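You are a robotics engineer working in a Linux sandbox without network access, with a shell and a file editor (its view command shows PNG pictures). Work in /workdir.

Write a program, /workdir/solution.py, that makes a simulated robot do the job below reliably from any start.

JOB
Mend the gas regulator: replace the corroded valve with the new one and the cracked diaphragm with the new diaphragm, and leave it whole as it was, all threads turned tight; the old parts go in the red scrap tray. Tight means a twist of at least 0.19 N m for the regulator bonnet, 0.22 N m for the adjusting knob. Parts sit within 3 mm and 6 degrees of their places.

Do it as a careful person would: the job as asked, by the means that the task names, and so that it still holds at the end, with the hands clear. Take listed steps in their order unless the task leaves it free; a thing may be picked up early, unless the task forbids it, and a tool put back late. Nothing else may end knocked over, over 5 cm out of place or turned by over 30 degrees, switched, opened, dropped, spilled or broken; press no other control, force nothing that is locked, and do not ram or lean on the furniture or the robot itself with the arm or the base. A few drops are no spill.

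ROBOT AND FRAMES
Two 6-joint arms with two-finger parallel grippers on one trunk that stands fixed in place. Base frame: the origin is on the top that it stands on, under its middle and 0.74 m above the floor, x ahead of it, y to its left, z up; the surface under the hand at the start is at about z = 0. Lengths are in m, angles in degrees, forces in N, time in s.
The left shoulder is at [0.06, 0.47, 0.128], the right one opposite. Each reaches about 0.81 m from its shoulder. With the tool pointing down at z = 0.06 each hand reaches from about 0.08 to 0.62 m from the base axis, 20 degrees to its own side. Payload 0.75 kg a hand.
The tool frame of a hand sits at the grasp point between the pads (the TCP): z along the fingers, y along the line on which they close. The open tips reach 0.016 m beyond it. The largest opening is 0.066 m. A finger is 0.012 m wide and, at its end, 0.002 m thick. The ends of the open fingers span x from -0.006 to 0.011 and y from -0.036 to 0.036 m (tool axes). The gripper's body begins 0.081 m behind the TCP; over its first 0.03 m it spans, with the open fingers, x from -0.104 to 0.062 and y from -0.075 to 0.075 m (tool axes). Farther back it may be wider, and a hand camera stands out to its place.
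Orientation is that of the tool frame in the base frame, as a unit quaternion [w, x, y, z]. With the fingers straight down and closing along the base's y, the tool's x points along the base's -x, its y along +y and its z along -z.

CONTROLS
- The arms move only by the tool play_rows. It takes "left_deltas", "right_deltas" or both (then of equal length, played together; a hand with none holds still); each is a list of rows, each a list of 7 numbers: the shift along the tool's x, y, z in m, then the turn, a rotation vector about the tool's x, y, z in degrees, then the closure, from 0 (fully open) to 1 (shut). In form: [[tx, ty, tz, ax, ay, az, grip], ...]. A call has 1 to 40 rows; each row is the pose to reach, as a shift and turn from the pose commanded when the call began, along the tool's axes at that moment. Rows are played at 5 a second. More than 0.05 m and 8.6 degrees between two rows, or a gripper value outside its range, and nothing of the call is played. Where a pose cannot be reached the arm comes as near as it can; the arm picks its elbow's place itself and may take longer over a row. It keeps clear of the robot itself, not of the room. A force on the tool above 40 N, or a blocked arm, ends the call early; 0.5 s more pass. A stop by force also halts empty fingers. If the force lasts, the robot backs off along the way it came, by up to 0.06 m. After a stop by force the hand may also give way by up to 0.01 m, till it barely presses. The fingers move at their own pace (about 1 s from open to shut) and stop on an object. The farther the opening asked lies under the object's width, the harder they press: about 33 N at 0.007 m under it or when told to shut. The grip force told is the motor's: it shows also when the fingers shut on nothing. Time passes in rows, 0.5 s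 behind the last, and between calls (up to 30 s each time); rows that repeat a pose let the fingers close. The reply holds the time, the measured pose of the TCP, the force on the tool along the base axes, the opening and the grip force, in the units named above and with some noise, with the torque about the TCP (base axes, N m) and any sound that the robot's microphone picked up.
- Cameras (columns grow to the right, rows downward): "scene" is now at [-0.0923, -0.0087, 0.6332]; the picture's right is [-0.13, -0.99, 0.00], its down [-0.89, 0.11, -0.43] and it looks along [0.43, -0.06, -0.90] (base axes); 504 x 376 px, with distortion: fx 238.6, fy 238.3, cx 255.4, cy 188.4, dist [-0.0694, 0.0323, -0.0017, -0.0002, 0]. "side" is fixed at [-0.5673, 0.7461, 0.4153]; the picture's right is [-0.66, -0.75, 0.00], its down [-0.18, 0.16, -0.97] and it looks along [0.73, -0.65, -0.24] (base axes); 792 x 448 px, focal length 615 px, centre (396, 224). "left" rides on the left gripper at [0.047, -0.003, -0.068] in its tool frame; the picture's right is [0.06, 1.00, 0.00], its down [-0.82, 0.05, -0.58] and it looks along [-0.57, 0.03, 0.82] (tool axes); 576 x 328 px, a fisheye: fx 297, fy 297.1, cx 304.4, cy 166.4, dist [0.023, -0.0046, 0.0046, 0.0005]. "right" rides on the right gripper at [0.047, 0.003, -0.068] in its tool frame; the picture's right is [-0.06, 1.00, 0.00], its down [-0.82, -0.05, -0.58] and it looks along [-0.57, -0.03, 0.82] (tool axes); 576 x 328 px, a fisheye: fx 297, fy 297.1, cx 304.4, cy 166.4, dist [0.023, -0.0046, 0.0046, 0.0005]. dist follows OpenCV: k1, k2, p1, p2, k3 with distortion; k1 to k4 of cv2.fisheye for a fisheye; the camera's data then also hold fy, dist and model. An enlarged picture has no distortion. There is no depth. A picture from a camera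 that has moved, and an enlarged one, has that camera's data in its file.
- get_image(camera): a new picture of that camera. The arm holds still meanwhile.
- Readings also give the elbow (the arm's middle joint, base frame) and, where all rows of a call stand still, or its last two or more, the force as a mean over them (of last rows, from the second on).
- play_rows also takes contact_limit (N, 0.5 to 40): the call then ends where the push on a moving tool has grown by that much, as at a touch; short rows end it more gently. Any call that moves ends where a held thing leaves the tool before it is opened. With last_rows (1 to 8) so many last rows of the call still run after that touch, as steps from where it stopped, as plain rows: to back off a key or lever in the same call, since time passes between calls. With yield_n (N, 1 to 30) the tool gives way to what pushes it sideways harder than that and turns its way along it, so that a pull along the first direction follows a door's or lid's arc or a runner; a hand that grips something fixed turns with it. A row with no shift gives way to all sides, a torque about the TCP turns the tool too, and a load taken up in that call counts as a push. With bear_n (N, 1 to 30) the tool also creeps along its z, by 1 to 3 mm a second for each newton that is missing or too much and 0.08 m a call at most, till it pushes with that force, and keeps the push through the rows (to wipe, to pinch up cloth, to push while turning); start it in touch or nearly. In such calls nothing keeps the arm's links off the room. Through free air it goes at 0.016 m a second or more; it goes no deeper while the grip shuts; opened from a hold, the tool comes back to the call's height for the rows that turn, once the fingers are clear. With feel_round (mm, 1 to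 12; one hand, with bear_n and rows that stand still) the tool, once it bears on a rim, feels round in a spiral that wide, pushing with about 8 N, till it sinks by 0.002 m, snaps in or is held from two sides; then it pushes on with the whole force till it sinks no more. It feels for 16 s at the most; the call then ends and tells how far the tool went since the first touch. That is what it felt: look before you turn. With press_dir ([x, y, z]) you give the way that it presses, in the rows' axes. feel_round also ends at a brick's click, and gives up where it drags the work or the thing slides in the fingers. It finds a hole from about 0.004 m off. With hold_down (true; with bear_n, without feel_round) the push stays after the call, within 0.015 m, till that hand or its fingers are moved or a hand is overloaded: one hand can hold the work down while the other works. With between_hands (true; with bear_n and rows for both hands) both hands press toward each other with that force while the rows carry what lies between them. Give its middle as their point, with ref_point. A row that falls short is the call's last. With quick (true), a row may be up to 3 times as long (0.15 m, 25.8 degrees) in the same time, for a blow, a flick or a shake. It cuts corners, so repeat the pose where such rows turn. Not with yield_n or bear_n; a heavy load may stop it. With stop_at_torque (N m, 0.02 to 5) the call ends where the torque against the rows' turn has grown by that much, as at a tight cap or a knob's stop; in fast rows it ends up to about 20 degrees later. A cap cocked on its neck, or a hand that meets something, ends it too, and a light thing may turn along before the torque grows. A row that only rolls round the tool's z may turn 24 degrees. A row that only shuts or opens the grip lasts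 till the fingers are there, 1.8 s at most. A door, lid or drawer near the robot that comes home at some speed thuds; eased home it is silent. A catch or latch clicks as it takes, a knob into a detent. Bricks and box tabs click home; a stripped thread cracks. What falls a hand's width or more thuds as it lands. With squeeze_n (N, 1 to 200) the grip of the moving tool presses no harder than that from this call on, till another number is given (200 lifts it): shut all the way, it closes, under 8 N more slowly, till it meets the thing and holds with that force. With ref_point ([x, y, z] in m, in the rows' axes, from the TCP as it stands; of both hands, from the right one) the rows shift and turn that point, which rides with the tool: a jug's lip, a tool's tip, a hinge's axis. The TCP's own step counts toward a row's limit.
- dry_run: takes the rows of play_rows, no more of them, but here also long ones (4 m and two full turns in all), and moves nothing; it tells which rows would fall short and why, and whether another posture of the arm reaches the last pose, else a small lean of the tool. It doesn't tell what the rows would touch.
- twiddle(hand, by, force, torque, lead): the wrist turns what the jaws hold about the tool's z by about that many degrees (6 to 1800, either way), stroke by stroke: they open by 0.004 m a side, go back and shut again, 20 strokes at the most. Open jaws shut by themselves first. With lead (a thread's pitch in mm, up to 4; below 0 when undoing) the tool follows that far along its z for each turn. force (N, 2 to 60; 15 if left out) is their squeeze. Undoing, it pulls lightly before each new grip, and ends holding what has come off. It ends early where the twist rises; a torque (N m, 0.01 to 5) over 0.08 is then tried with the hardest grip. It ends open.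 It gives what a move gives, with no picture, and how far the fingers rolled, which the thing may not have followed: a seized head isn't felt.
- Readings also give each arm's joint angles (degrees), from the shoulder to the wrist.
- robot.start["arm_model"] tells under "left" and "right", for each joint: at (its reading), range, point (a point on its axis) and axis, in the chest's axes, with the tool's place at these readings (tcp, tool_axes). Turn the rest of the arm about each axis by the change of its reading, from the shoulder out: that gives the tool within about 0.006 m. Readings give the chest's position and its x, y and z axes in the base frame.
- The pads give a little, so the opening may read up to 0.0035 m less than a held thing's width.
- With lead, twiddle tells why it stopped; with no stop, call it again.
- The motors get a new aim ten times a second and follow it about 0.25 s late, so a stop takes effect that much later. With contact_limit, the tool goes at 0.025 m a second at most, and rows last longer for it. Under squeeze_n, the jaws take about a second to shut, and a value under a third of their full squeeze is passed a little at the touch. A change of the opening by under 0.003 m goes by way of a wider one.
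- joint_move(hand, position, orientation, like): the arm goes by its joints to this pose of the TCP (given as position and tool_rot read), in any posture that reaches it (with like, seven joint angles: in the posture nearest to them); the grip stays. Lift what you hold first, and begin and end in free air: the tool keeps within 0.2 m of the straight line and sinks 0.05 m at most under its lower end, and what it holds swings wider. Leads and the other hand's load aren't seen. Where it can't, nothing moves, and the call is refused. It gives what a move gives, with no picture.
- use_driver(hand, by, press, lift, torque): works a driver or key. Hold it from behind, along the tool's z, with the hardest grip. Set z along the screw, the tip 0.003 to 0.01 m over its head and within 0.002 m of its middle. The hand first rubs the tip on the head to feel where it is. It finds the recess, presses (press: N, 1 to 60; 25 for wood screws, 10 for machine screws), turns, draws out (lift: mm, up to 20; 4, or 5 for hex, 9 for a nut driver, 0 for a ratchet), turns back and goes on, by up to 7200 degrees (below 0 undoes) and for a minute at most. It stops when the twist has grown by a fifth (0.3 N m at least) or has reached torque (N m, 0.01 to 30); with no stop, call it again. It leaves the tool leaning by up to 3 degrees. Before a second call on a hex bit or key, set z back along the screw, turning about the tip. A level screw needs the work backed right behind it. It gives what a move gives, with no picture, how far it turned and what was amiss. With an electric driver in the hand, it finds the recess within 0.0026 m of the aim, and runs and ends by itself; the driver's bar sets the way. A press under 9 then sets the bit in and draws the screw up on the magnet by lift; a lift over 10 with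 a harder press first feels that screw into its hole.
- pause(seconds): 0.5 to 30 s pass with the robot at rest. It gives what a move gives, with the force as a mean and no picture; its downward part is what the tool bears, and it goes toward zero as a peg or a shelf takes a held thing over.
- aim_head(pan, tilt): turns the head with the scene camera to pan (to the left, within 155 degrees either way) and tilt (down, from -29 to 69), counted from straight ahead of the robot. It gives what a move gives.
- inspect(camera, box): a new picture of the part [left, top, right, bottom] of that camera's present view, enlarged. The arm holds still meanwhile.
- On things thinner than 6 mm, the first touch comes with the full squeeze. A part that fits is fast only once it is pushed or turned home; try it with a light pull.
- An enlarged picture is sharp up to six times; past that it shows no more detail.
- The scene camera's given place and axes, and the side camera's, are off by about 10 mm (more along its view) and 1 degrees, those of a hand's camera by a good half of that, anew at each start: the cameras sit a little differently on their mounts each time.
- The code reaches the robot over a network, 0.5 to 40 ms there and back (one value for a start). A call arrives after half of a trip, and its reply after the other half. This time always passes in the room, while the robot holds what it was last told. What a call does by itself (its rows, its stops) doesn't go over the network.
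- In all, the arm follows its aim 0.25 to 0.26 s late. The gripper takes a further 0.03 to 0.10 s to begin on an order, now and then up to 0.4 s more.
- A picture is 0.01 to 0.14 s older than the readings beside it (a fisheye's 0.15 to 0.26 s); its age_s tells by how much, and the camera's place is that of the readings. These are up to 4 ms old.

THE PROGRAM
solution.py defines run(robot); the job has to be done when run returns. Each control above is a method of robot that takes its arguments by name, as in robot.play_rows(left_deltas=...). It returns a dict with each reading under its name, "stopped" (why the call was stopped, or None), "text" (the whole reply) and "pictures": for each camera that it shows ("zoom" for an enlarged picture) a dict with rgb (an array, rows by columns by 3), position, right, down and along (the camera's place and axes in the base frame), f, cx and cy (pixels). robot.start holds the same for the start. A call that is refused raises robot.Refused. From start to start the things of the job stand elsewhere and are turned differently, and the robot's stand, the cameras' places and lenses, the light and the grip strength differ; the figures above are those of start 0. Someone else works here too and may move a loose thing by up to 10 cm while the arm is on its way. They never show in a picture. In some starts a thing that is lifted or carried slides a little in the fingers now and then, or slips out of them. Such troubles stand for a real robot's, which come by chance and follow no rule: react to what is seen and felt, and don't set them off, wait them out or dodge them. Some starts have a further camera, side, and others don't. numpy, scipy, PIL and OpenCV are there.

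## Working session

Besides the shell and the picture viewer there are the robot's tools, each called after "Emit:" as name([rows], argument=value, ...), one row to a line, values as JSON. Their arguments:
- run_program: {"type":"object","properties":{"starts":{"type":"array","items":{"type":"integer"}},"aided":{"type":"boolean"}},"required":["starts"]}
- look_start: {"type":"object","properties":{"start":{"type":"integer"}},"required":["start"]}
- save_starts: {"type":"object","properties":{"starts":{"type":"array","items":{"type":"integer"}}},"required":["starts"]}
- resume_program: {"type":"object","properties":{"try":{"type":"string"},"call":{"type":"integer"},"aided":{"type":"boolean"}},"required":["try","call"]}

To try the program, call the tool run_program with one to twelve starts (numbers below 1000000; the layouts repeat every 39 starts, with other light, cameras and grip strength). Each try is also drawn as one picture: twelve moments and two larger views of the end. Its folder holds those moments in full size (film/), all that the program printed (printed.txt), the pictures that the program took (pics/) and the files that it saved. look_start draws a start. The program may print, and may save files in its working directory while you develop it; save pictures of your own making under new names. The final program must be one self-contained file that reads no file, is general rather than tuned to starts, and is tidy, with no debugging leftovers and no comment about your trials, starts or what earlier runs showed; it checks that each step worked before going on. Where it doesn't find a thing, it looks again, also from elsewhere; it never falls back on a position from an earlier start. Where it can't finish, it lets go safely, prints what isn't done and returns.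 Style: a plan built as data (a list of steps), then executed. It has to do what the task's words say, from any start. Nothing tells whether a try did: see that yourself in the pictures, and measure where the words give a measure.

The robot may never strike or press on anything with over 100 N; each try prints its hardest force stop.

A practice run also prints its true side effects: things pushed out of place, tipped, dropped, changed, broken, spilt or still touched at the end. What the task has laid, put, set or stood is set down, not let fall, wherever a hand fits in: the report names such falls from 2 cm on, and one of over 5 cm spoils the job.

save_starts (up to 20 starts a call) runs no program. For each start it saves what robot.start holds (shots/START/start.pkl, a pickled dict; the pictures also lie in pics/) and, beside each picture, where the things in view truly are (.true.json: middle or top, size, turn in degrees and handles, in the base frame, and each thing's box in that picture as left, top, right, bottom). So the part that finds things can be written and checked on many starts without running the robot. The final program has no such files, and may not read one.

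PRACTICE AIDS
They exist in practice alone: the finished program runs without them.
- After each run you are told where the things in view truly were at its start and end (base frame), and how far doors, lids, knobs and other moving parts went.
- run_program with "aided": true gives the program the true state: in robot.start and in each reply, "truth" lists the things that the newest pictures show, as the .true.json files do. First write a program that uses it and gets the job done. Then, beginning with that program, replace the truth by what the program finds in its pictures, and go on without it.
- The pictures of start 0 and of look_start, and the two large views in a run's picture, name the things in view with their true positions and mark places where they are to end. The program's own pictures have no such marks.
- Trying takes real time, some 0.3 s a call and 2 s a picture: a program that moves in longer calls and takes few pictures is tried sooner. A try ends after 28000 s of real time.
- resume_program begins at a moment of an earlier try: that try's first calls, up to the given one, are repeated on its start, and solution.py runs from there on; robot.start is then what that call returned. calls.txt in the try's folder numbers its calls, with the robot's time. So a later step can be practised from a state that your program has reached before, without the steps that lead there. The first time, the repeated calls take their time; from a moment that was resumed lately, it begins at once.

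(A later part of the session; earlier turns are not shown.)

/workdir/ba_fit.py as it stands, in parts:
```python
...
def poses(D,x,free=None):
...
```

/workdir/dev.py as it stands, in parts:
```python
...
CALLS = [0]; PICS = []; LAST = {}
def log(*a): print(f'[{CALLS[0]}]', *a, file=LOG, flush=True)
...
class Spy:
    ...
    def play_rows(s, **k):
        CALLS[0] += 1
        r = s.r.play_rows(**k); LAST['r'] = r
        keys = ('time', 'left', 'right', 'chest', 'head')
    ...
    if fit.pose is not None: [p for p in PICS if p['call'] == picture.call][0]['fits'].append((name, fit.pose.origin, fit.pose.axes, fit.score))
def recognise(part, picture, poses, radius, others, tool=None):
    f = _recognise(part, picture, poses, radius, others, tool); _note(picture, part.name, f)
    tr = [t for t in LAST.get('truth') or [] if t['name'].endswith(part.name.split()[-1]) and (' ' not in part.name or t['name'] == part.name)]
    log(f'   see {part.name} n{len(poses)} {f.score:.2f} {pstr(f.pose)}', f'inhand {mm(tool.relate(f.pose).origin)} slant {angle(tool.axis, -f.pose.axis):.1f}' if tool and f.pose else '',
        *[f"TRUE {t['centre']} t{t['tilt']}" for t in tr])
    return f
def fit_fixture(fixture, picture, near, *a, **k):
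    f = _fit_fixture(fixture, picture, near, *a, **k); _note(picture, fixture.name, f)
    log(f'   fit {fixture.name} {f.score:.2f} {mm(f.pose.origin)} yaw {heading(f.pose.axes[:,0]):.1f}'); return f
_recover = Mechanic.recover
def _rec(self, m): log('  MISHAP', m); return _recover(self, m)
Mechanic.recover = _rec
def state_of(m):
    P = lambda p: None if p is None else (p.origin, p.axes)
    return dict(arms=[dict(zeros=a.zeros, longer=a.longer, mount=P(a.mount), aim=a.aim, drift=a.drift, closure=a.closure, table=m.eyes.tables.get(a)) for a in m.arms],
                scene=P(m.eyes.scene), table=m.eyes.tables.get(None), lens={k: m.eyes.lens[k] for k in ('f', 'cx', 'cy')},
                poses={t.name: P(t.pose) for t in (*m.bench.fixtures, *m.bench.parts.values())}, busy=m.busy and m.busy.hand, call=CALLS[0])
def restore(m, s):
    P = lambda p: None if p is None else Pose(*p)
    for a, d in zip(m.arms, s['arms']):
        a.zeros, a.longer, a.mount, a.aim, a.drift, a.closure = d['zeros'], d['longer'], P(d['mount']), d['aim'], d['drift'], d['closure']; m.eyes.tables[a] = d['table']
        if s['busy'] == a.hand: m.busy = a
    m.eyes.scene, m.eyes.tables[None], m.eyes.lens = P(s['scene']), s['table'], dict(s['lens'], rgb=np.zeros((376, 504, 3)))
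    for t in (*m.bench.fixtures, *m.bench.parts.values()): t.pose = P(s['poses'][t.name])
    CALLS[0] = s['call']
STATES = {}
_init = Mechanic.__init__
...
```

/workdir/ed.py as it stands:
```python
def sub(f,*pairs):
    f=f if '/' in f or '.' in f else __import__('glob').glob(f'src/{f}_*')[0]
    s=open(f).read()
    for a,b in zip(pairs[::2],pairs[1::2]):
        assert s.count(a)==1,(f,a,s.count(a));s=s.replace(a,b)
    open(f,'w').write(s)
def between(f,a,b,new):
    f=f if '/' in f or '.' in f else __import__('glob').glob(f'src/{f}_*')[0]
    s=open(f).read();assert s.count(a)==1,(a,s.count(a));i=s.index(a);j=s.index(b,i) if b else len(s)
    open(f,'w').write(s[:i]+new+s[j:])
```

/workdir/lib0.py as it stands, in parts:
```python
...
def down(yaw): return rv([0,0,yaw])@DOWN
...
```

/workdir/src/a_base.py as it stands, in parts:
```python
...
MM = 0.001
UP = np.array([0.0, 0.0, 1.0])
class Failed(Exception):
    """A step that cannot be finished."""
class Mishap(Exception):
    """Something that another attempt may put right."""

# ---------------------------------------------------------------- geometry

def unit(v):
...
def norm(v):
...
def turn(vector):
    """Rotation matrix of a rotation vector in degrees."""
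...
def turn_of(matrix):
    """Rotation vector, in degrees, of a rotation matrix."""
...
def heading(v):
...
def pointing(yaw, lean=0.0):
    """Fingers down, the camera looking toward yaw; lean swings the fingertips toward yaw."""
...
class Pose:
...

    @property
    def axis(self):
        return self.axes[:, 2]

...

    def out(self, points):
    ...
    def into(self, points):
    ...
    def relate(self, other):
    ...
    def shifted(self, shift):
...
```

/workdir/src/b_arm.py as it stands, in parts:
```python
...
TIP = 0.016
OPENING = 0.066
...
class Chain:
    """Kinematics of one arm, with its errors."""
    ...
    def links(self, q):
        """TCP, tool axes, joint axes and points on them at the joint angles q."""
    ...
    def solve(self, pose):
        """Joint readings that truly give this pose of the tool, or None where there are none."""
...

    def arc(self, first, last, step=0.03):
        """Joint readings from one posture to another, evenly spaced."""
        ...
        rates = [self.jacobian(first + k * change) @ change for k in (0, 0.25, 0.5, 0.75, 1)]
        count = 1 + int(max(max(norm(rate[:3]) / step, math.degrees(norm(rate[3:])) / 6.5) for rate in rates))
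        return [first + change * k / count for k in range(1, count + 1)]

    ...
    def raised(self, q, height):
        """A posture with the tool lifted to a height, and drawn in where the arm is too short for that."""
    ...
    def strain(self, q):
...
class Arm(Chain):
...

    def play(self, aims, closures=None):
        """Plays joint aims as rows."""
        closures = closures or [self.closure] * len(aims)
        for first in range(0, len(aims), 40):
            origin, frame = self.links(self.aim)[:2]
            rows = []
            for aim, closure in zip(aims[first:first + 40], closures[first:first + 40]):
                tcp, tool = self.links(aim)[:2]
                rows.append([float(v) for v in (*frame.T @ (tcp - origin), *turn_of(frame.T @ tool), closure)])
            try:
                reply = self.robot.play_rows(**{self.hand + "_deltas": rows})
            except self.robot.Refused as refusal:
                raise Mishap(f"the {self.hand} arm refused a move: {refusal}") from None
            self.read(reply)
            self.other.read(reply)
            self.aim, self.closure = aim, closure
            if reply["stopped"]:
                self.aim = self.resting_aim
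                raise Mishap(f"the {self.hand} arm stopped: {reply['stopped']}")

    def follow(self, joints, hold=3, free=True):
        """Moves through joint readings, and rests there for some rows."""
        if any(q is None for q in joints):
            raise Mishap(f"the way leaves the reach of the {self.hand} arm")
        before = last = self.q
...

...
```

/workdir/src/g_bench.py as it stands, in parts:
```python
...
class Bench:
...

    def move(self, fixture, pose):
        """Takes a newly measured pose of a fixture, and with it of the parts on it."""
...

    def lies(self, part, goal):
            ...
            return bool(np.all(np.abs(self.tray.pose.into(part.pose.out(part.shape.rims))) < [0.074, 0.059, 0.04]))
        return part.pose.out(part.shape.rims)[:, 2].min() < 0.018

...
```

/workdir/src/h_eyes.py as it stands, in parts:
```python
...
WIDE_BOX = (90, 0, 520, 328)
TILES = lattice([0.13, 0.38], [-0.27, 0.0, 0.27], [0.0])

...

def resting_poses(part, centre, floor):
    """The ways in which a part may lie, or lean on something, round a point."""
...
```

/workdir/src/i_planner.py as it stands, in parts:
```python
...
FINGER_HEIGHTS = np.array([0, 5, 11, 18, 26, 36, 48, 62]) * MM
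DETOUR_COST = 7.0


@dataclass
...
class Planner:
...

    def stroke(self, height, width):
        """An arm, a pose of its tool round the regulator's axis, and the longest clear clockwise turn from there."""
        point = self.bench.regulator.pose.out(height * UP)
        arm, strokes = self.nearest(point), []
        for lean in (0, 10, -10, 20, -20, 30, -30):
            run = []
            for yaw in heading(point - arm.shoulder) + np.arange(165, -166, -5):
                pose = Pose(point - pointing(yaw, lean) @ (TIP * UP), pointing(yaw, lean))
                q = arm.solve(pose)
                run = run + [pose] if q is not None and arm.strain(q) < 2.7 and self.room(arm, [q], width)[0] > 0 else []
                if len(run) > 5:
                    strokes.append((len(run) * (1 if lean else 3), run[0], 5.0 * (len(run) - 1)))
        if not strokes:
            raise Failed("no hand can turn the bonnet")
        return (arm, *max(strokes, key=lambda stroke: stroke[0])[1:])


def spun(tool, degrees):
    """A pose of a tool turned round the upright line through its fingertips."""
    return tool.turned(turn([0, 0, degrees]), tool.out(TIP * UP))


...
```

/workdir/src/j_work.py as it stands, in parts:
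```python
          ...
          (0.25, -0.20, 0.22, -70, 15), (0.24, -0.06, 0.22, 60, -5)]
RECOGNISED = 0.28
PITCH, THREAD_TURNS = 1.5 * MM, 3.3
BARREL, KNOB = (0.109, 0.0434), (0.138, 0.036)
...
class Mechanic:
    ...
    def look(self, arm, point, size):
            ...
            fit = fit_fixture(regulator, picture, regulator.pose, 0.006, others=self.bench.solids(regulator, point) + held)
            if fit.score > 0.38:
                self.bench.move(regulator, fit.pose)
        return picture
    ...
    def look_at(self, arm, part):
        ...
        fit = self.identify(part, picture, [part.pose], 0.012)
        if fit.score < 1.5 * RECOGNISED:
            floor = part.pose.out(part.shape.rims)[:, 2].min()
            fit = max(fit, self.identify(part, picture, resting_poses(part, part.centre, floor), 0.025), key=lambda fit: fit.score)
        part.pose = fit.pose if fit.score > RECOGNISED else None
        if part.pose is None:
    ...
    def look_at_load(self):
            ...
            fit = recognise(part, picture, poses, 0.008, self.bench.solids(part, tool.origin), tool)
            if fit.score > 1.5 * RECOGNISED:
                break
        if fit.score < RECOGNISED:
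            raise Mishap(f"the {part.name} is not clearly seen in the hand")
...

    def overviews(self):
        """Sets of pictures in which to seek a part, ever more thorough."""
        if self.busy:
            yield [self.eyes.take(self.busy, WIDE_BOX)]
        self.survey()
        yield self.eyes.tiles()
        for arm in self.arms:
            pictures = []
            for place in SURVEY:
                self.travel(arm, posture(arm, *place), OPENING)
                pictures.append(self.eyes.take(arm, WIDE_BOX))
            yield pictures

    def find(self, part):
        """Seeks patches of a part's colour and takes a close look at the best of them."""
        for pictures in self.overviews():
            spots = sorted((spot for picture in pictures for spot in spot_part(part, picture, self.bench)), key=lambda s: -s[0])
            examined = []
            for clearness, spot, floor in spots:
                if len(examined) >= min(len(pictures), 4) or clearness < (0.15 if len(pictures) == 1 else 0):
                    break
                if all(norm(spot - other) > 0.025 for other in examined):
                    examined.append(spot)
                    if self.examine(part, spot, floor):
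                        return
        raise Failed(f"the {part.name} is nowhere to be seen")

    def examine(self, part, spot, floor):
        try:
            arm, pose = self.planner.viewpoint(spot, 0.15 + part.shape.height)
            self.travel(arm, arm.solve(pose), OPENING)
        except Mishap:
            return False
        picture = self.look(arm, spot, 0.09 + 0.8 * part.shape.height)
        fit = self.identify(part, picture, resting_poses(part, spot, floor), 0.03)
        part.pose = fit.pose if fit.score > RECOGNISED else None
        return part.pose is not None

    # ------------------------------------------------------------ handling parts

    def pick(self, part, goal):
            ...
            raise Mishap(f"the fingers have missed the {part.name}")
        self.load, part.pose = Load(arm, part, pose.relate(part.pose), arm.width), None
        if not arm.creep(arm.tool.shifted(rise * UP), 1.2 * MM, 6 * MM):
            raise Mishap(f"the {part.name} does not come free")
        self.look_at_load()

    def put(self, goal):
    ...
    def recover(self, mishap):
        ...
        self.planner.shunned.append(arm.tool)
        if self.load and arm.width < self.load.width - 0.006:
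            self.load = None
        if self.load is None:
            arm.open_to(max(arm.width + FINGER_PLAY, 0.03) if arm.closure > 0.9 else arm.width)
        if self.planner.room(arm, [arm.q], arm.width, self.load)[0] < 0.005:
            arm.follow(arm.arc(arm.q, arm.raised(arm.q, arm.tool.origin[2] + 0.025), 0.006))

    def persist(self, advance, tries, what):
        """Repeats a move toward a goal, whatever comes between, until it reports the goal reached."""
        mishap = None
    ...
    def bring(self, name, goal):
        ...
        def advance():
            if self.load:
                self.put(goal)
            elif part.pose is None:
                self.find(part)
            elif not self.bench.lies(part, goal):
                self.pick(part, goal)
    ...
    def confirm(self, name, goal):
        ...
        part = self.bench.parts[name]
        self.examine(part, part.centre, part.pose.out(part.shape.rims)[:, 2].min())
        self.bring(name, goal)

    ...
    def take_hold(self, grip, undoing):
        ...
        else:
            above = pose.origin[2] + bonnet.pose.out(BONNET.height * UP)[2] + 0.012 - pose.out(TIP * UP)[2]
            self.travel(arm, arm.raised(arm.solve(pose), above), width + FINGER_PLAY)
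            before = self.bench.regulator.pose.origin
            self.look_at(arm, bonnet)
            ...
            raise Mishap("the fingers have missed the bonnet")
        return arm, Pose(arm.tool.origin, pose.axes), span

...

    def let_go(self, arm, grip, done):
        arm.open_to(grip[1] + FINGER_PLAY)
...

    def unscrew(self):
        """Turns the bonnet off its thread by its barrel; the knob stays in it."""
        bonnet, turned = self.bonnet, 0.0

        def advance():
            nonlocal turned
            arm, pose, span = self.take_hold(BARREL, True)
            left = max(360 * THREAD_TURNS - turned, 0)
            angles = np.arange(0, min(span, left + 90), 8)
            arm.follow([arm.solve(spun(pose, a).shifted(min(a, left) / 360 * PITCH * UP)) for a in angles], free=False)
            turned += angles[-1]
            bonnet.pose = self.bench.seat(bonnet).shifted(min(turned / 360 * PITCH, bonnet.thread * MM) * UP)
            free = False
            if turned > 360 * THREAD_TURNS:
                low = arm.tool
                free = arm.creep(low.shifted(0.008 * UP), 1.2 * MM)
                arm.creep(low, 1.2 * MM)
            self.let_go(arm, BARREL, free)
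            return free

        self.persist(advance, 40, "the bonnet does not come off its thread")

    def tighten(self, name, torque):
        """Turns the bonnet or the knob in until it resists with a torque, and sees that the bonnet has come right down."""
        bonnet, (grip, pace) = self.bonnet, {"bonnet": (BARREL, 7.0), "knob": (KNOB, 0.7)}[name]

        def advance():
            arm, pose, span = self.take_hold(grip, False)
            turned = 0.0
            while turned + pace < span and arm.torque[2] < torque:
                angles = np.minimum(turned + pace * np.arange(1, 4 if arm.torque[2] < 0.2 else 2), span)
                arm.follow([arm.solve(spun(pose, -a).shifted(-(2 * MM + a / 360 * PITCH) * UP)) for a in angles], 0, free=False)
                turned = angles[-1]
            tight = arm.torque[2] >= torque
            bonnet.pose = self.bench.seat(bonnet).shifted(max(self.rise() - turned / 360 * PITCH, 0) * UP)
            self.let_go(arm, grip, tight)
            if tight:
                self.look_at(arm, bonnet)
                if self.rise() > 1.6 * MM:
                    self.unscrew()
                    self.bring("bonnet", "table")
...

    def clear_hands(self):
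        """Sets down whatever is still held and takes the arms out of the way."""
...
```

```bash
cd /workdir && show(){ awk -F'[][]' -v a=$2 -v b=$3 '$2>=a && $2<=b' runs/021_start$1/log.txt | cut -c1-${4:-150}; }; declare -f show | sed 's/021_start\$1/$1/' > /dev/null; cat > lg <<'E'
#!/bin/bash
# lg RUN a b [cols]
awk -F'[][]' -v a=$2 -v b=$3 '$2>=a && $2<=b' runs/$1/log.txt | cut -c1-${4:-150}
E
chmod +x lg; ./lg 021_start9 69 74 | grep -v '    [lr] n'; ./lg 021_start9 335 356 | grep -v '    [lr] n' | grep -v fit; ./lg 021_start18 130 160 110; grep -n -A40 'STEP 17' runs/021_start2/log.txt | grep -E 'Tz' | cut -c1-130 | head -12; grep -B14 'STEP 17' runs/021_start2/log.txt | cut -c1-130; python3 v.py 021_start9 4 0.6 70 72 74 338; cp pics/m.png pics/a.png; python3 v.py 021_start2 2 0.6 85 363; cp pics/m.png pics/b.png;  python3 v.py 021_start13 2 0.6 644 293; python3 -c "
from PIL import Image
a,b,c=[Image.open(f'pics/{n}.png') for n in 'abm'];W=max(a.width,b.width+c.width);o=Image.new('RGB',(W,a.height+b.height));o.paste(a,(0,0));o.paste(b,(0,a.height));o.paste(c,(b.width,a.height));o.save('pics/m.png')"
```

```text
[70]    see new valve n34 0.04 [262.9 283.2  15.9] tilt 93.3@-169  TRUE [0.337, 0.223, 0.02] t0
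[72]    see new valve n34 0.14 [242.5  31.8  63.9] tilt 89.9@-43  TRUE [0.337, 0.223, 0.02] t0
[336]      open 26 -> 25.9 at [330.7 421.9 253.6] Tz -0.05
[338]    see new valve n1 0.00 [199.8 -59.2  63.2] tilt 87.1@59  TRUE [0.337, 0.223, 0.02] t0
[338]    see new valve n34 0.04 [206.  -21.1  58.6] tilt 15.7@175  TRUE [0.337, 0.223, 0.02] t0
[338]   MISHAP the new valve is not where it was
[339]      open 26 -> 25.9 at [195.7 -55.3  95.4] Tz 0.04
[353]      open 66 -> 65.9 at [333.4 418.7 250.4] Tz -0.02
[355]    see new valve n34 0.61 [339.6 219.7   9.1] tilt 0.2@144  TRUE [0.337, 0.223, 0.02] t0
[355]   grasp new valve left [343.  218.5  39.6] yaw -21 lean 0 rise 20 cpu 1.1
[356]      open 26 -> 25.9 at [294.8 242.8  86.2] Tz -0.02
[130]       r nudge at [178.8 -61.1 131.9] err [-0.1 -0.1  2.7] tilt 0.1 F [-0.6 -1.3  0.5] w 55.1
[131]       r nudge at [179.9 -60.9 128.1] err [ 1.  0. -1.] tilt 0.5 F [-0.5 -3.4 -0.4] w 55.1
[132]       r nudge at [179.2 -60.8 128. ] err [ 0.3  0.1 -0.1] tilt 0.5 F [-1.1 -2.2 -0.4] w 55.1
[132]     creep True miss [ 0.3  0.1 -1.1]
[133]      open 0 -> 44.0 at [178.7 -60.9 128. ] Tz -0.01
[134]       r n37 at [178.8 -60.9 129.1] err [0.1 0.1 0.3] q5 -121 F [ 0.3  0.2 -1.8] Tz -0.06 w 44.0
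[135]       r nudge at [178.4 -61.5 132.2] err [-0.4 -0.7 -0.9] tilt 0.4 F [-1.  -2.3 -3.8] w 44.0
[136]       r nudge at [178.9 -61.6 132.5] err [ 0.1 -0.8 -3.7] tilt 0.4 F [ 0.2  1.5 -3.2] w 44.0
[137]       r nudge at [178.2 -61.3 133.7] err [-0.7 -0.4 -2.8] tilt 0.3 F [ 0.6 -0.8 -3.8] w 44.0
[138]       r nudge at [178.4 -60.4 138.1] err [-0.4  0.4  1. ] tilt 0.1 F [ 0.6  0.2 -3.7] w 44.0
[138]     creep True miss [-0.4  0.4  1. ]
[139]       r nudge at [178.7 -60.6 139.4] err [-0.1  0.2  5.3] tilt 0.1 F [-0.3 -1.3 -1.9] w 44.0
[140]       r nudge at [179.  -60.6 137.5] err [0.2 0.3 2.1] tilt 0.3 F [-0.4 -3.4 -1.8] w 44.0
[141]       r nudge at [180.  -59.3 136.9] err [1.1 1.5 3.4] tilt 0.1 F [1.8 0.4 6.9] w 44.0
[141]     creep False miss [1.1 1.5 7.7]
[142]      open 55 -> 55.1 at [180.2 -58.9 136.9] Tz 0.01
[143]       r n6 at [180.2 -57.9 180.2] err [ 0.   1.  -1.8] q5 -121 F [-0.1 -0.5 -2.3] Tz -0.03 w 55.1
[143] STEP 4 lay the bonnet aside  real 573s cpu 35s
[143]   grasp bonnet right [175.3 -61.9 129.5] yaw -166 lean 0 rise 64 cpu 0.2
[144]       r n1 at [175.9 -62.  194.3] err [ 0.6 -0.1  0.3] q5 -118 F [ 0.6 -0.6 -2.2] Tz 0.04 w 55.1
[145]    fit regulator 0.59 [179.  -61.2  -0.2] yaw -113.6
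[145]    see bonnet n1 0.57 [178.7 -61.   62.9] tilt 0.3@35  TRUE [0.176, -0.063, 0.098] t0
[146]       r nudge at [174.6 -61.5 187.5] err [-0.8  0.3  1.2] tilt 0.5 F [2.  5.7 2.1] w 55.1
[147]       r nudge at [174.7 -61.3 181.1] err [-0.7  0.5  1.7] tilt 0.8 F [1.6 4.2 1. ] w 55.1
[148]       r nudge at [176.2 -62.7 172.7] err [ 0.8 -0.9 -0.5] tilt 1.0 F [1.7 3.8 0.7] w 55.1
[149]       r nudge at [174.9 -61.9 171.5] err [-0.5 -0.2 -1.2] tilt 1.0 F [1.5 4.9 1.4] w 55.1
[150]       r nudge at [175.1 -62.2 166.1] err [-0.3 -0.5  2.6] tilt 0.3 F [-0.7 -0.9  0.5] w 55.1
[151]       r nudge at [175.4 -61.  159.8] err [0.  0.8 1.7] tilt 0.3 F [-0.3  0.9  2.2] w 55.1
[152]       r nudge at [175.5 -61.7 152.4] err [0.1 0.1 0.6] tilt 0.3 F [0.4 0.1 0.5] w 55.1
[153]       r nudge at [175.4 -61.6 144. ] err [-0.   0.1 -0.4] tilt 0.3 F [0.1 0.4 2.5] w 55.1
[154]       r nudge at [175.2 -62.6 136.1] err [-0.2 -0.9  0.1] tilt 0.3 F [-1.1  0.1  1.6] w 55.1
[155]       r nudge at [175.5 -61.4 128.4] err [ 0.   0.3 -0.5] tilt 0.3 F [-0.4  0.2  1.2] w 55.1
[155]     creep True miss [ 0.   0.3 -0.5]
[156]      open 0 -> 44.0 at [175.8 -61.9 128. ] Tz 0.01
[157]       r nudge at [175.5 -62.4 130.9] err [-0.2 -0.5 -3.2] tilt 0.6 F [ 0.  -3.3 -3.4] w 44.0
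[158]       r nudge at [176.3 -61.9 133.3] err [ 0.6 -0.  -3.6] tilt 0.6 F [-0.3 -1.7 -3.8] w 44.0
[159]       r nudge at [175.2 -61.5 138.7] err [-0.6  0.5 -0.5] tilt 0.2 F [ 0.9  2.8 -2.9] w 44.0
[160]       r nudge at [175.9 -63.1 145.1] err [ 0.1 -1.2  0.3] tilt 0.1 F [ 0.8 -0.9 -3.4] w 44.0
738-[675]      open 48 -> 48.2 at [228.6 -16.7 178.9] Tz -0.03
739-[676]       r n19 at [227.9 -16.1 179.2] err [ 0.1 -0.6  1.7] q5 -165 F [0.2 2.8 0.1] Tz -0.05 w 48.2
751-[686]      open 0 -> 33.4 at [228.  -15.5 153. ] Tz -0.03
752-[687]       r n3 at [228.  -15.3 153. ] err [0.  0.2 2. ] q5 -165 F [-0.2 -6.3 -0.2] Tz 0.92 w 33.4
753-[688]      open 48 -> 47.5 at [227.9 -13.8 152.9] Tz -0.05
754-[689]       r n4 at [227.7 -13.9 183.3] err [-0.2 -0.1  1.3] q5 -165 F [-0.6 -1.  -1.4] Tz 0.03 w 47.5
758-[691]      open 66 -> 65.6 at [227.6 -13.5 181.6] Tz 0.04
759-[692]       r n13 at [ 311.4 -272.2   79.9] err [-0.4 -0.5  1.2] q5 -142 F [ 0.4 -0.2  1.7] Tz -0.03 w 65.6
762-[694]       r n5 at [ 326.4 -370.7   81.8] err [ 0.4  1.5 -1.1] q5 -130 F [ 2.2  1.5 -0.3] Tz 0.06 w 65.6
765-[696]       r n22 at [ 328.  -420.8  251.3] err [-2.  -0.8  1.3] q5 0 F [-0.6  0.6 -1.6] Tz 0.04 w 65.6
[663]       r nudge at [227.1 -14.8 127.3] err [-0.4  0.3  0.9] tilt 0.7 F [-1.7 -3.5 -1.9] w 55.0
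[663]     creep True miss [-0.4  0.3  1.4]
[664]      open 0 -> 42.9 at [227.6 -15.3 127.4] Tz 0.01
[665]       r n3 at [227.5 -15.7 127. ] err [-0.1 -0.4  1.7] q5 -145 F [1.  5.3 4.6] Tz 0.13 w 42.9
[666]       r n3 at [227.5 -15.7 126.8] err [-0.1 -0.4  1.6] q5 -124 F [-3.5 -6.3  0.2] Tz 0.11 w 42.9
[667]       r n3 at [227.5 -15.7 126.8] err [-0.2 -0.3  1.7] q5 -103 F [-2.8 -4.  -0.3] Tz 0.09 w 42.9
[668]       r n3 at [227.4 -15.5 126.7] err [-0.3 -0.2  1.6] q5 -82 F [-0.3  2.6  7.2] Tz 0.10 w 42.9
[669]       r n3 at [227.3 -15.2 126.4] err [-0.3  0.2  1.5] q5 -62 F [0.7 1.4 9.2] Tz 0.40 w 42.9
[670]       r n1 at [227.4 -15.1 126.4] err [-0.3  0.3  1.5] q5 -54 F [0.2 2.6 8.5] Tz 0.39 w 42.9
[671]       r n1 at [228.2 -15.8 126.2] err [ 0.6 -0.4  1.3] q5 -48 F [ 0.4 -1.7  3.9] Tz 0.85 w 43.1
[672]      open 55 -> 55.0 at [228.6 -16.3 126.6] Tz -0.04
[673]       r n7 at [229.1 -16.3 178. ] err [ 0.5 -0.  -4. ] q5 -48 F [ 0.   0.4 -2.3] Tz -0.07 w 55.0
[674]    fit regulator 0.65 [227.8 -15.4   0.6] yaw -71.1
[674]    see bonnet n1 0.56 [227.7 -15.4  59.1] tilt 0.5@-74  TRUE [0.232, -0.015, 0.093] t0
[674] STEP 17 tighten the knob  real 1737s cpu 87sTraceback (most recent call last):
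  File "/workdir/v.py", line 14, in <module>
    P=load(run,int(c.rstrip('r')),D);im=P.rgb.copy()
  File "/workdir/v.py", line 9, in load
    p=dict((D or pics(run))[call]);p['rgb']=np.array(Image.open(p['file']).convert('RGB'))
           ~~~~~~~~~~~~~~~~^^^^^^
KeyError: 74
```

View /workdir/pics/m.png

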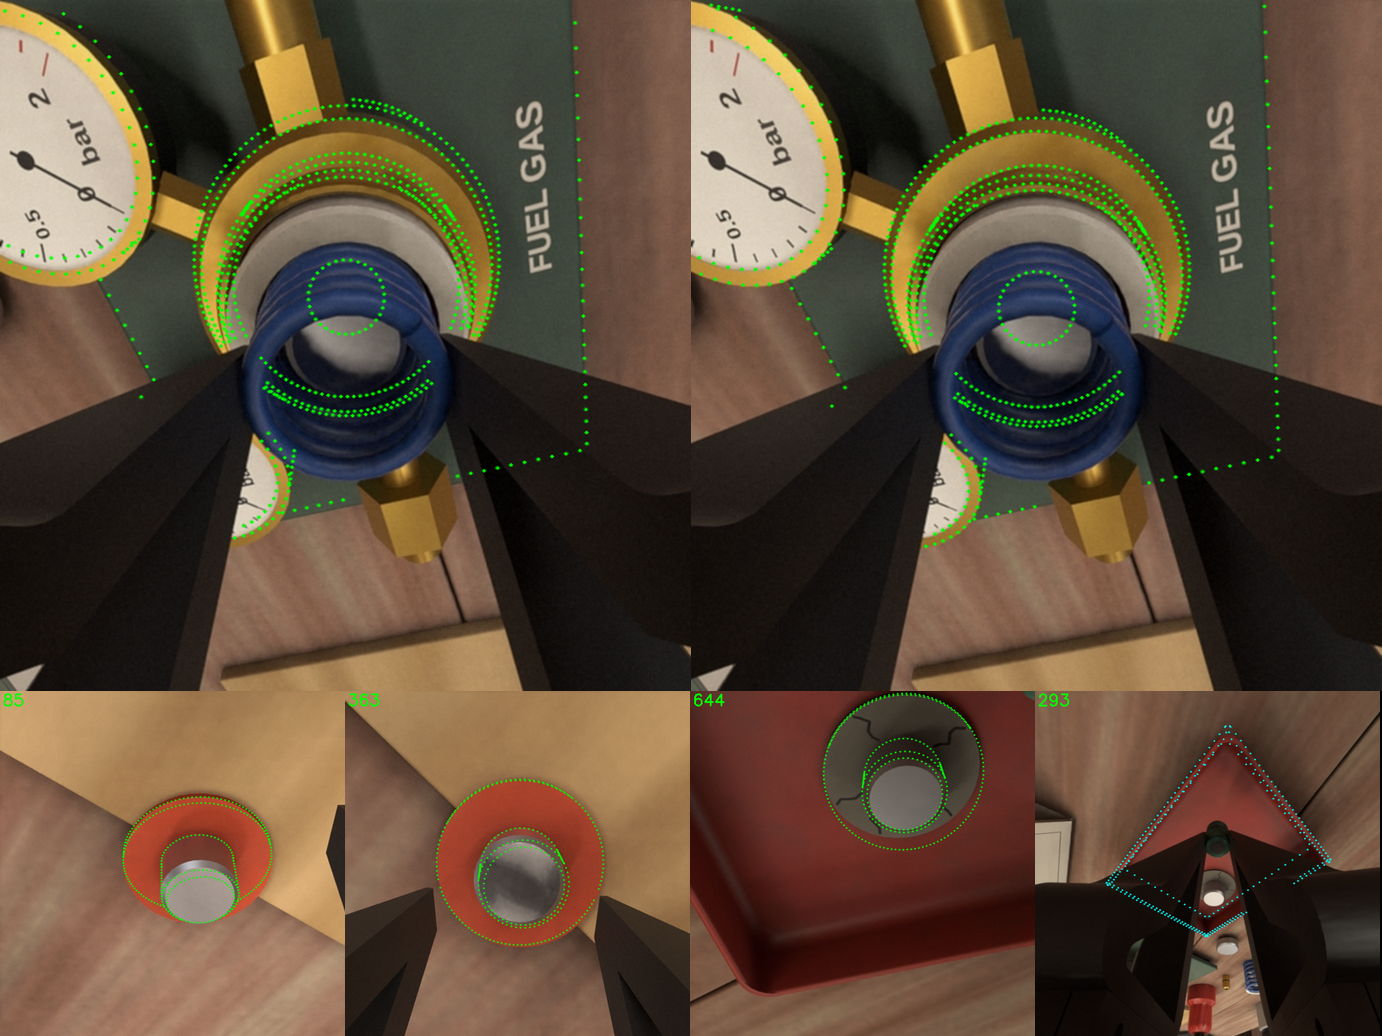

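```bash
cd /workdir && ./lg 021_start9 73 90 | grep -E 'see|STEP'; echo; ./lg 021_start2 84 86 | grep -E 'see'; ./lg 021_start2 360 385 | grep -E 'see|grasp|open|creep'; echo; grep 'see cracked' runs/021_start13/log.txt | tail -3 | cut -c1-150; cat > mv.py <<'E'
import sys,glob,re,numpy as np
for d in sorted(glob.glob(f'runs/{sys.argv[1]}_start*'),key=lambda d:int(d.split('start')[1])):
    last={};out=[]
    for l in open(d+'/log.txt'):
        m=re.match(r'\[(\d+)\] +see ([a-z ]+?) n\d+ (\S+) ',l)
        if not m: continue
        h=re.search(r'inhand \[(.*?)\] slant (\S+)',l)
        if h:
            v=np.r_[np.array(h[1].split(),float),float(h[2])];k=last.get(m[2])
            if k is not None and (np.abs(v-k)>[1.5,1.5,2,2.5]).any(): out.append(f'{m[1]}:{m[2]} {np.round(v-k,1)}')
            last[m[2]]=v
        else: last.pop(m[2],None)
    print(d,*out)
E
python3 mv.py 021
```

```text
[75]    see new valve n34 0.32 [184.7 -72.   64. ] tilt 87.5@55  TRUE [0.337, 0.223, 0.02] t0
[75] STEP 2 find the new diaphragm  real 292s cpu 30s
[90]    see new diaphragm n34 0.70 [112.6 169.6  -0.7] tilt 0.3@-117  TRUE [0.11, 0.171, 0.01] t0
[90] STEP 3 unscrew the bonnet  real 318s cpu 34s

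[85]    see new diaphragm n34 0.33 [326.  167.    7.9] tilt 11.2@-49  TRUE [0.328, 0.166, 0.019] t0
[360]    see new valve n1 0.70 [226.8 -14.5  57.6] tilt 1.0@103  TRUE [0.232, -0.015, 0.069] t0
[360]   grasp new diaphragm left [331.6 160.6  31.8] yaw -49 lean 11 rise 24 cpu 1.1
[361]      open 34 -> 34.5 at [225.8 -12.2 102. ] Tz -0.01
[363]    see new diaphragm n1 0.34 [326.1 166.6   8.7] tilt 5.6@-43  TRUE [0.328, 0.166, 0.019] t0
[363]    see new diaphragm n34 0.39 [326.1 166.4   8.9] tilt 5.2@0  TRUE [0.328, 0.166, 0.019] t0
[363]   grasp new diaphragm left [332.  166.5  33.4] yaw 0 lean 5 rise 23 cpu 1.2
[365]    see new diaphragm n1 0.70 [326.  166.4   9.7] tilt 0.2@104  TRUE [0.328, 0.166, 0.019] t0
[369]     creep True miss [ 0.2  0.7 -0.9]
[370]      open 0 -> 20.9 at [330.8 167.6  32.9] Tz -0.02
[377]     creep True miss [ 0.9 -0.8  1. ]
[378]    see new diaphragm n1 0.67 [326.8 166.9  33.3] tilt 0.4@-12 inhand [ 2.6 -0.  23.8] slant 5.0 TRUE [0.329, 0.167, 0.042] t0
[380]    see new diaphragm n1 0.63 [226.8 -14.4  92.4] tilt 0.5@99 inhand [ 2.7 -0.  23.7] slant 5.0 TRUE [0.232, -0.015, 0.102] t0

[269]    see cracked diaphragm n1 0.63 [ 332.  -299.9   38.4] tilt 2.1@-114 inhand [ 4.7 -0.2 21.3] slant 0.8 TRUE [0.333, -0.299, 0.047] t2
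[276]    see cracked diaphragm n1 0.63 [ 326.8 -306.7    4.9] tilt 0.5@161  TRUE [0.328, -0.306, 0.014] t0
[644]    see cracked diaphragm n34 0.29 [ 343.5 -331.8    8.3] tilt 10.1@-15  TRUE [0.345, -0.331, 0.014] t0
runs/021_start1
runs/021_start2
runs/021_start3
runs/021_start4
runs/021_start5
runs/021_start7 528:bonnet [-2.5 -0.1  0.4  1.1]
runs/021_start9 299:cracked diaphragm [0.1 0.  3.5 0.2]
runs/021_start10 376:new diaphragm [1.  0.2 4.9 1.1]
runs/021_start13
runs/021_start15
runs/021_start18
runs/021_start19
```

```bash
cd /workdir
python3 - <<'E'
from ed import *
sub('a','''# ---------------------------------------------------------------- geometry''','''class Moved(Mishap):
    """One of the large things is no longer where it was seen."""


# ---------------------------------------------------------------- geometry''')
between('b','    def play(self','    def follow(self','''    def play(self, aims, closures=None):
        """Plays joint aims as rows, with more rows put in where a step is too long."""
        steps, last = [], self.aim
        for aim, closure in zip(aims, closures or [self.closure] * len(aims)):
            steps += [(between, closure) for between in self.arc(last, aim, 0.045, 8.3)]
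            last = aim
        for first in range(0, len(steps), 40):
            origin, frame = self.links(self.aim)[:2]
            rows = []
            for aim, closure in steps[first:first + 40]:
                tcp, tool = self.links(aim)[:2]
                rows.append([float(v) for v in (*frame.T @ (tcp - origin), *turn_of(frame.T @ tool), closure)])
            try:
                reply = self.robot.play_rows(**{self.hand + "_deltas": rows})
            except self.robot.Refused as refusal:
                raise Mishap(f"the {self.hand} arm refused a move: {refusal}") from None
            self.read(reply)
            self.other.read(reply)
            self.aim, self.closure = aim, closure
            if reply["stopped"]:
                self.aim = self.resting_aim
                raise Mishap(f"the {self.hand} arm stopped: {reply['stopped']}")

''')
sub('b','def arc(self, first, last, step=0.03):','def arc(self, first, last, step=0.03, degrees=6.5):','math.degrees(norm(rate[3:])) / 6.5)','math.degrees(norm(rate[3:])) / degrees)')
between('h','def recognise(','def resting_poses','''def recognise(part, picture, poses, radius, others, tool=None):
    """The best fit of a part, lying or in a tool's fingers, near any of some poses. Edges and colours count."""
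    doubt, frame = ((4, 1.5, 4, 4, 12, 4), tool.axes) if tool else ((5, 5, 2, 8, 8, 8), None)

    def best(poses, radius, level):
        guesses = [Guess(pose, pose.out(part.shape.middle), doubt, frame) for pose in poses]
        fits = search(part.shape, guesses, picture, radius, others, level, keep=min(4 + len(poses) // 2, 14))
        for fit in fits:
            fit.score *= (1 if tool else min(2 * painted(part, fit.pose, picture, others), 1)) / part.sharpness
        return max(fits, key=lambda fit: fit.score, default=Fit(None))

    found = best(poses, radius, not tool)
    for _ in range(2):
        if not GLIMPSED < found.score < CLEAR:
            break
        centre = found.pose.out(part.shape.middle)
        sight = unit(centre - picture.camera.origin)
        nearby = [found.pose.turned(turn(picture.camera.axes @ tilt), centre).shifted(depth * MM * sight)
                  for tilt in ([0, 0, 0], [7, 0, 0], [-7, 0, 0], [0, 7, 0], [0, -7, 0]) for depth in (-5, 0, 5)]
        found, before = max(found, best(nearby, 0.004, False), key=lambda fit: fit.score), found
        if found.score < before.score + 0.02:
            break
    return found


''')
sub('h','TILES = lattice','GLIMPSED, RECOGNISED, CLEAR = 0.18, 0.36, 0.5       # scores of fits\nTILES = lattice')
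between('i','    def stroke(','def spun','''    def stroke(self, height, width):
        """An arm, a pose of its tool round the regulator's axis, and the longest clear clockwise turn from there."""
        point = self.bench.regulator.pose.out(height * UP)
        arm, strokes = self.nearest(point), []
        for lean in (0, 10, -10, 20, -20, 30, -30):
            run = []
            for yaw in heading(point - arm.shoulder) + np.arange(-330, 331, 5)[::-1]:
                pose = Pose(point - pointing(yaw, lean) @ (TIP * UP), pointing(yaw, lean))
                low, high = arm.solve(pose), arm.solve(pose.shifted((CLEAR_OF_BONNET - height) * UP))
                if low is None or high is None or max(arm.strain(low), arm.strain(high)) > 2.3 or self.room(arm, [low], width)[0] < 0:
                    run = []
                    continue
                run.append(pose)
                strokes.append((len(run) * (1 - abs(lean) / 60), run[0], 5.0 * (len(run) - 1)))
        _, pose, span = max(strokes, key=lambda stroke: stroke[0], default=(0, None, 0))
        if span < 25:
            raise Failed("no hand can turn the bonnet")
        return arm, pose, span


''')
sub('i','np.arange(-330, 331, 5)[::-1]','np.arange(165, -166, -5)','DETOUR_COST = 7.0\n','DETOUR_COST = 7.0\nCLEAR_OF_BONNET = 0.175     # height of fingertips that have lifted the bonnet off, or stand well over it\n')
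sub('j','RECOGNISED = 0.28\n','',
'''            if fit.score > 0.38:
                self.bench.move(regulator, fit.pose)''','''            if fit.score < 0.22:
                raise Moved("the regulator is not where it was")
            if fit.score > RECOGNISED:
                self.bench.move(regulator, fit.pose)''',
'''        if fit.score < 1.5 * RECOGNISED:
            floor''','''        if fit.score < 1.15 * RECOGNISED:
            floor''',
'''            if fit.score > 1.5 * RECOGNISED:
                break
        if fit.score < RECOGNISED:''','''            if fit.score > 1.15 * RECOGNISED:
                break
        if fit.score < 0.8 * RECOGNISED:''',
'''            self.survey()
            raise Mishap("the tray is not where it was")''','''            raise Moved("the tray is not where it was")''')
between('j','    def overviews(','    # ------------------------------------------------------------ handling','''    def overviews(self):
        """Sets of pictures in which to seek a part, ever more thorough, and how many places in each deserve a close look."""
        for budget in (1, 4):
            if self.busy:
                yield [self.eyes.take(self.busy, WIDE_BOX)], 1
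            self.survey()
            yield self.eyes.tiles(), budget
        for arm in self.arms:
            pictures = []
            for place in SURVEY:
                self.travel(arm, posture(arm, *place), OPENING)
                pictures.append(self.eyes.take(arm, WIDE_BOX))
            yield pictures, 5

    def find(self, part):
        """Seeks patches of a part's colour and takes a close look at the best of them."""
        for pictures, budget in self.overviews():
            spots = sorted((spot for picture in pictures for spot in spot_part(part, picture, self.bench)), key=lambda s: -s[0])
            examined = []
            for clearness, spot, floor in spots:
                if len(examined) == budget or clearness < (0.15 if len(pictures) == 1 else 0):
                    break
                if all(norm(spot - other) > 0.025 for other in examined):
                    examined.append(spot)
                    if self.examine(part, spot, floor):
                        return
        raise Failed(f"the {part.name} is nowhere to be seen")

    def examine(self, part, spot, floor):
        """Looks for a part at a spot, and once more from another side if it is only glimpsed."""
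        part.pose = None
        for _ in range(2):
            try:
                arm, pose = self.planner.viewpoint(spot, 0.15 + part.shape.height)
                self.travel(arm, arm.solve(pose), OPENING)
            except Mishap:
                return False
            picture = self.look(arm, spot, 0.09 + 0.8 * part.shape.height)
            fit = self.identify(part, picture, resting_poses(part, spot, floor), 0.03)
            if fit.score < GLIMPSED:
                return False
            spot, floor = fit.pose.out(part.shape.middle), part.floor(fit.pose)
            if fit.score > (1.15 * RECOGNISED if floor < 0.02 or self.bench.in_cup(spot) else CLEAR):
                part.pose = fit.pose
                return True
            self.planner.shunned.append(arm.tool)
        return False

''')
sub('j','''            floor = part.pose.out(part.shape.rims)[:, 2].min()
            fit = max(fit, self.identify(part, picture, resting_poses(part, part.centre, floor), 0.025), key=lambda fit: fit.score)
''','''            poses = resting_poses(part, part.centre, part.floor(part.pose))
            fit = max(fit, self.identify(part, picture, poses, 0.025), key=lambda fit: fit.score)
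''','part.pose.out(part.shape.rims)[:, 2].min())\n        self.bring','part.floor(part.pose))\n        self.bring',
'''        self.load, part.pose = Load(arm, part, pose.relate(part.pose), arm.width), None
        if not arm.creep(arm.tool.shifted(rise * UP), 1.2 * MM, 6 * MM):
            raise Mishap(f"the {part.name} does not come free")
        self.look_at_load()
''','''        if not self.lift(arm, part, rise):
            raise Mishap(f"the {part.name} does not come free")

    def lift(self, arm, part, rise):
        """Lifts the part in the fingers straight up, and tells whether it came. If not, it is lowered again."""
        low, lying = arm.tool, part.pose
        self.load, part.pose = Load(arm, part, low.relate(lying), arm.width), None
        if not arm.creep(low.shifted(rise * UP), 1.2 * MM, 6 * MM):
            arm.creep(low, 1 * MM)
            self.load, part.pose = None, lying
            return False
        self.look_at_load()
        return True
''','''        if self.load and arm.width < self.load.width - 0.006:
            self.load = None
''','''        if self.load:
            arm.open_to(0)
            if arm.width < self.load.width - 0.006:
                self.load = None
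''','''arm.raised(arm.q, arm.tool.origin[2] + 0.025), 0.006))
''','''arm.raised(arm.q, arm.tool.origin[2] + 0.025), 0.006))
        if isinstance(mishap, Moved):
            self.survey()
''','''            above = pose.origin[2] + bonnet.pose.out(BONNET.height * UP)[2] + 0.012 - pose.out(TIP * UP)[2]
            self.travel(arm, arm.raised(arm.solve(pose), above), width + FINGER_PLAY)
''','''            self.travel(arm, arm.solve(pose.shifted((CLEAR_OF_BONNET - pose.out(TIP * UP)[2]) * UP)), width + FINGER_PLAY)
''','return arm, Pose(arm.tool.origin, pose.axes), span','return arm, arm.tool, span')
between('j','    def let_go(','    def clear_hands','''    def unscrew(self):
        """Turns the bonnet off its thread by its barrel and lifts it off; the knob stays in it."""
        bonnet, turned = self.bonnet, 0.0

        def advance():
            nonlocal turned
            if turned > 360 * THREAD_TURNS and (self.load or bonnet.pose is None):
                return True
            arm, pose, span = self.take_hold(BARREL, True)
            left = max(360 * THREAD_TURNS - turned, 0)
            angles = np.arange(0, min(span, left + 90), 7.5)
            arm.follow([arm.solve(spun(pose, a).shifted(min(a, left) / 360 * PITCH * UP)) for a in angles], free=False)
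            turned += angles[-1]
            bonnet.pose = self.bench.seat(bonnet).shifted(min(turned / 360 * PITCH, bonnet.thread * MM) * UP)
            if turned > 360 * THREAD_TURNS and self.lift(arm, bonnet, CLEAR_OF_BONNET - arm.tool.out(TIP * UP)[2]):
                return True
            arm.open_to(BARREL[1] + FINGER_PLAY)
            return False

        self.persist(advance, 60, "the bonnet does not come off its thread")

    def tighten(self, name, torque):
        """Turns the bonnet or the knob in until it resists with a torque, and sees that the bonnet has come right down."""
        bonnet, grip = self.bonnet, {"bonnet": BARREL, "knob": KNOB}[name]

        def advance():
            arm, pose, span = self.take_hold(grip, False)
            turned, rise = 0.0, self.rise()
            while turned < span and (turned == 0 or arm.torque[2] < torque):
                if arm.torque[2] > 0.22:
                    steps = [0.8]
                else:
                    steps = [7, 14, 21] if rise > 1 * MM and name == "bonnet" else [np.clip(turned / 3, 0.6, 5)]
                angles = np.minimum(turned + np.array(steps), span)
                arm.follow([arm.solve(spun(pose, -a).shifted(-(2 * MM + a / 360 * PITCH) * UP)) for a in angles], 0, free=False)
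                turned, rise = angles[-1], rise - (angles[-1] - turned) / 360 * PITCH
            tight = arm.torque[2] >= torque
            bonnet.pose = self.bench.seat(bonnet).shifted(max(rise, 0) * UP)
            arm.open_to(grip[1] + FINGER_PLAY)
            if tight:
                arm.move(arm.tool.shifted((CLEAR_OF_BONNET - arm.tool.out(TIP * UP)[2]) * UP))
                self.look_at(arm, bonnet)
                if self.rise() > 1.6 * MM:
                    self.unscrew()
                    raise Mishap("the bonnet has jammed on its thread")
            return tight

        self.persist(advance, 60, f"the {name} does not get tight")

''')
sub('f','''    @property
    def pinch(self):''','''    def floor(self, pose):
        """The height of its lowest point at a pose."""
        return pose.out(self.shape.rims)[:, 2].min()

    @property
    def pinch(self):''')
sub('g','''    def move(self, fixture''','''    def in_cup(self, point):
        return norm(self.regulator.pose.into(point)[:2]) < 0.024

    def move(self, fixture''','return part.pose.out(part.shape.rims)[:, 2].min() < 0.018','return part.floor(part.pose) < 0.018')
sub('dev.py',"""        CALLS[0] += 1
        r = s.r.play_rows(**k)""","""        CALLS[0] += 1
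        r = (s.trouble(k) if hasattr(s, 'trouble') else None) or s.r.play_rows(**k)""")
E
cat > t22.py <<'E'
from v import *
PT={p.name:p for p in parts()}
for run,c,n,spot,floor in [('021_start2',85,'new diaphragm',(.326,.167,.012),0.),('021_start2',363,'new diaphragm',(.326,.167,.017),.003),('021_start13',644,'cracked diaphragm',(.3268,-.3067,.014),.0049),('021_start9',75,'new valve',(.185,-.072,.064),.057),('021_start9',72,'new valve',(.2425,.0318,.064),.057)]:
    P=load(run,c);t=time.time();f=recognise(PT[n],P,resting_poses(PT[n],np.array(spot),floor),.03,[]);print(run,c,round(f.score,2),f.pose.origin*1000,round(f.pose.tilt,1),round(time.time()-t,1))
B=Bench();arms=[Chain('right'),Chain('left')];PL=Planner(B,arms)
for x,y,yaw in [(.404,-.029,-57),(.42,0,-90),(.45,0,-120),(.334,-.08,-108),(.35,0,-90),(.3,0,-90),(.152,-.029,-78),(.14,0,-120)]:
    B.regulator.pose=Pose([x,y,0],turn([0,0,yaw]));B.leaflet.pose=Pose([max(x+.135,.435),0,0],turn([0,0,-90]));B.parts['bonnet'].pose=B.seat(B.parts['bonnet']);o=[]
    for h,w in ((.109,.0554),(.138,.048)):
        try: a,po,sp=PL.stroke(h,w);o.append(f'{a.hand} {sp} lean {180-po.tilt:.0f}')
        except Failed as e: o.append(str(e))
    print(x,y,o)
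E
python3 t22.py
```

```text
021_start2 85 0.69 [326.43 166.52   9.44] 0.1 1.4
021_start2 363 0.73 [326.29 166.42   9.27] 0.2 1.3
021_start13 644 0.66 [ 344.18 -331.79    5.03] 0.5 1.2
021_start9 75 0.38 [199.53 -76.65  69.13] 91.8 1.3
021_start9 72 0.2 [237.83  26.73  58.41] 12.7 1.5
0.404 -0.029 ['right 130.0 lean 20', 'right 130.0 lean 20']
0.42 0 ['right 110.0 lean 30', 'right 110.0 lean 30']
0.45 0 ['right 90.0 lean 30', 'right 90.0 lean 30']
0.334 -0.08 ['right 330.0 lean 0', 'right 330.0 lean 0']
0.35 0 ['right 140.0 lean 20', 'right 140.0 lean 20']
0.3 0 ['right 300.0 lean 0', 'right 300.0 lean 0']
0.152 -0.029 ['right 330.0 lean 0', 'right 330.0 lean 0']
0.14 0 ['right 330.0 lean 0', 'right 330.0 lean 0']
```

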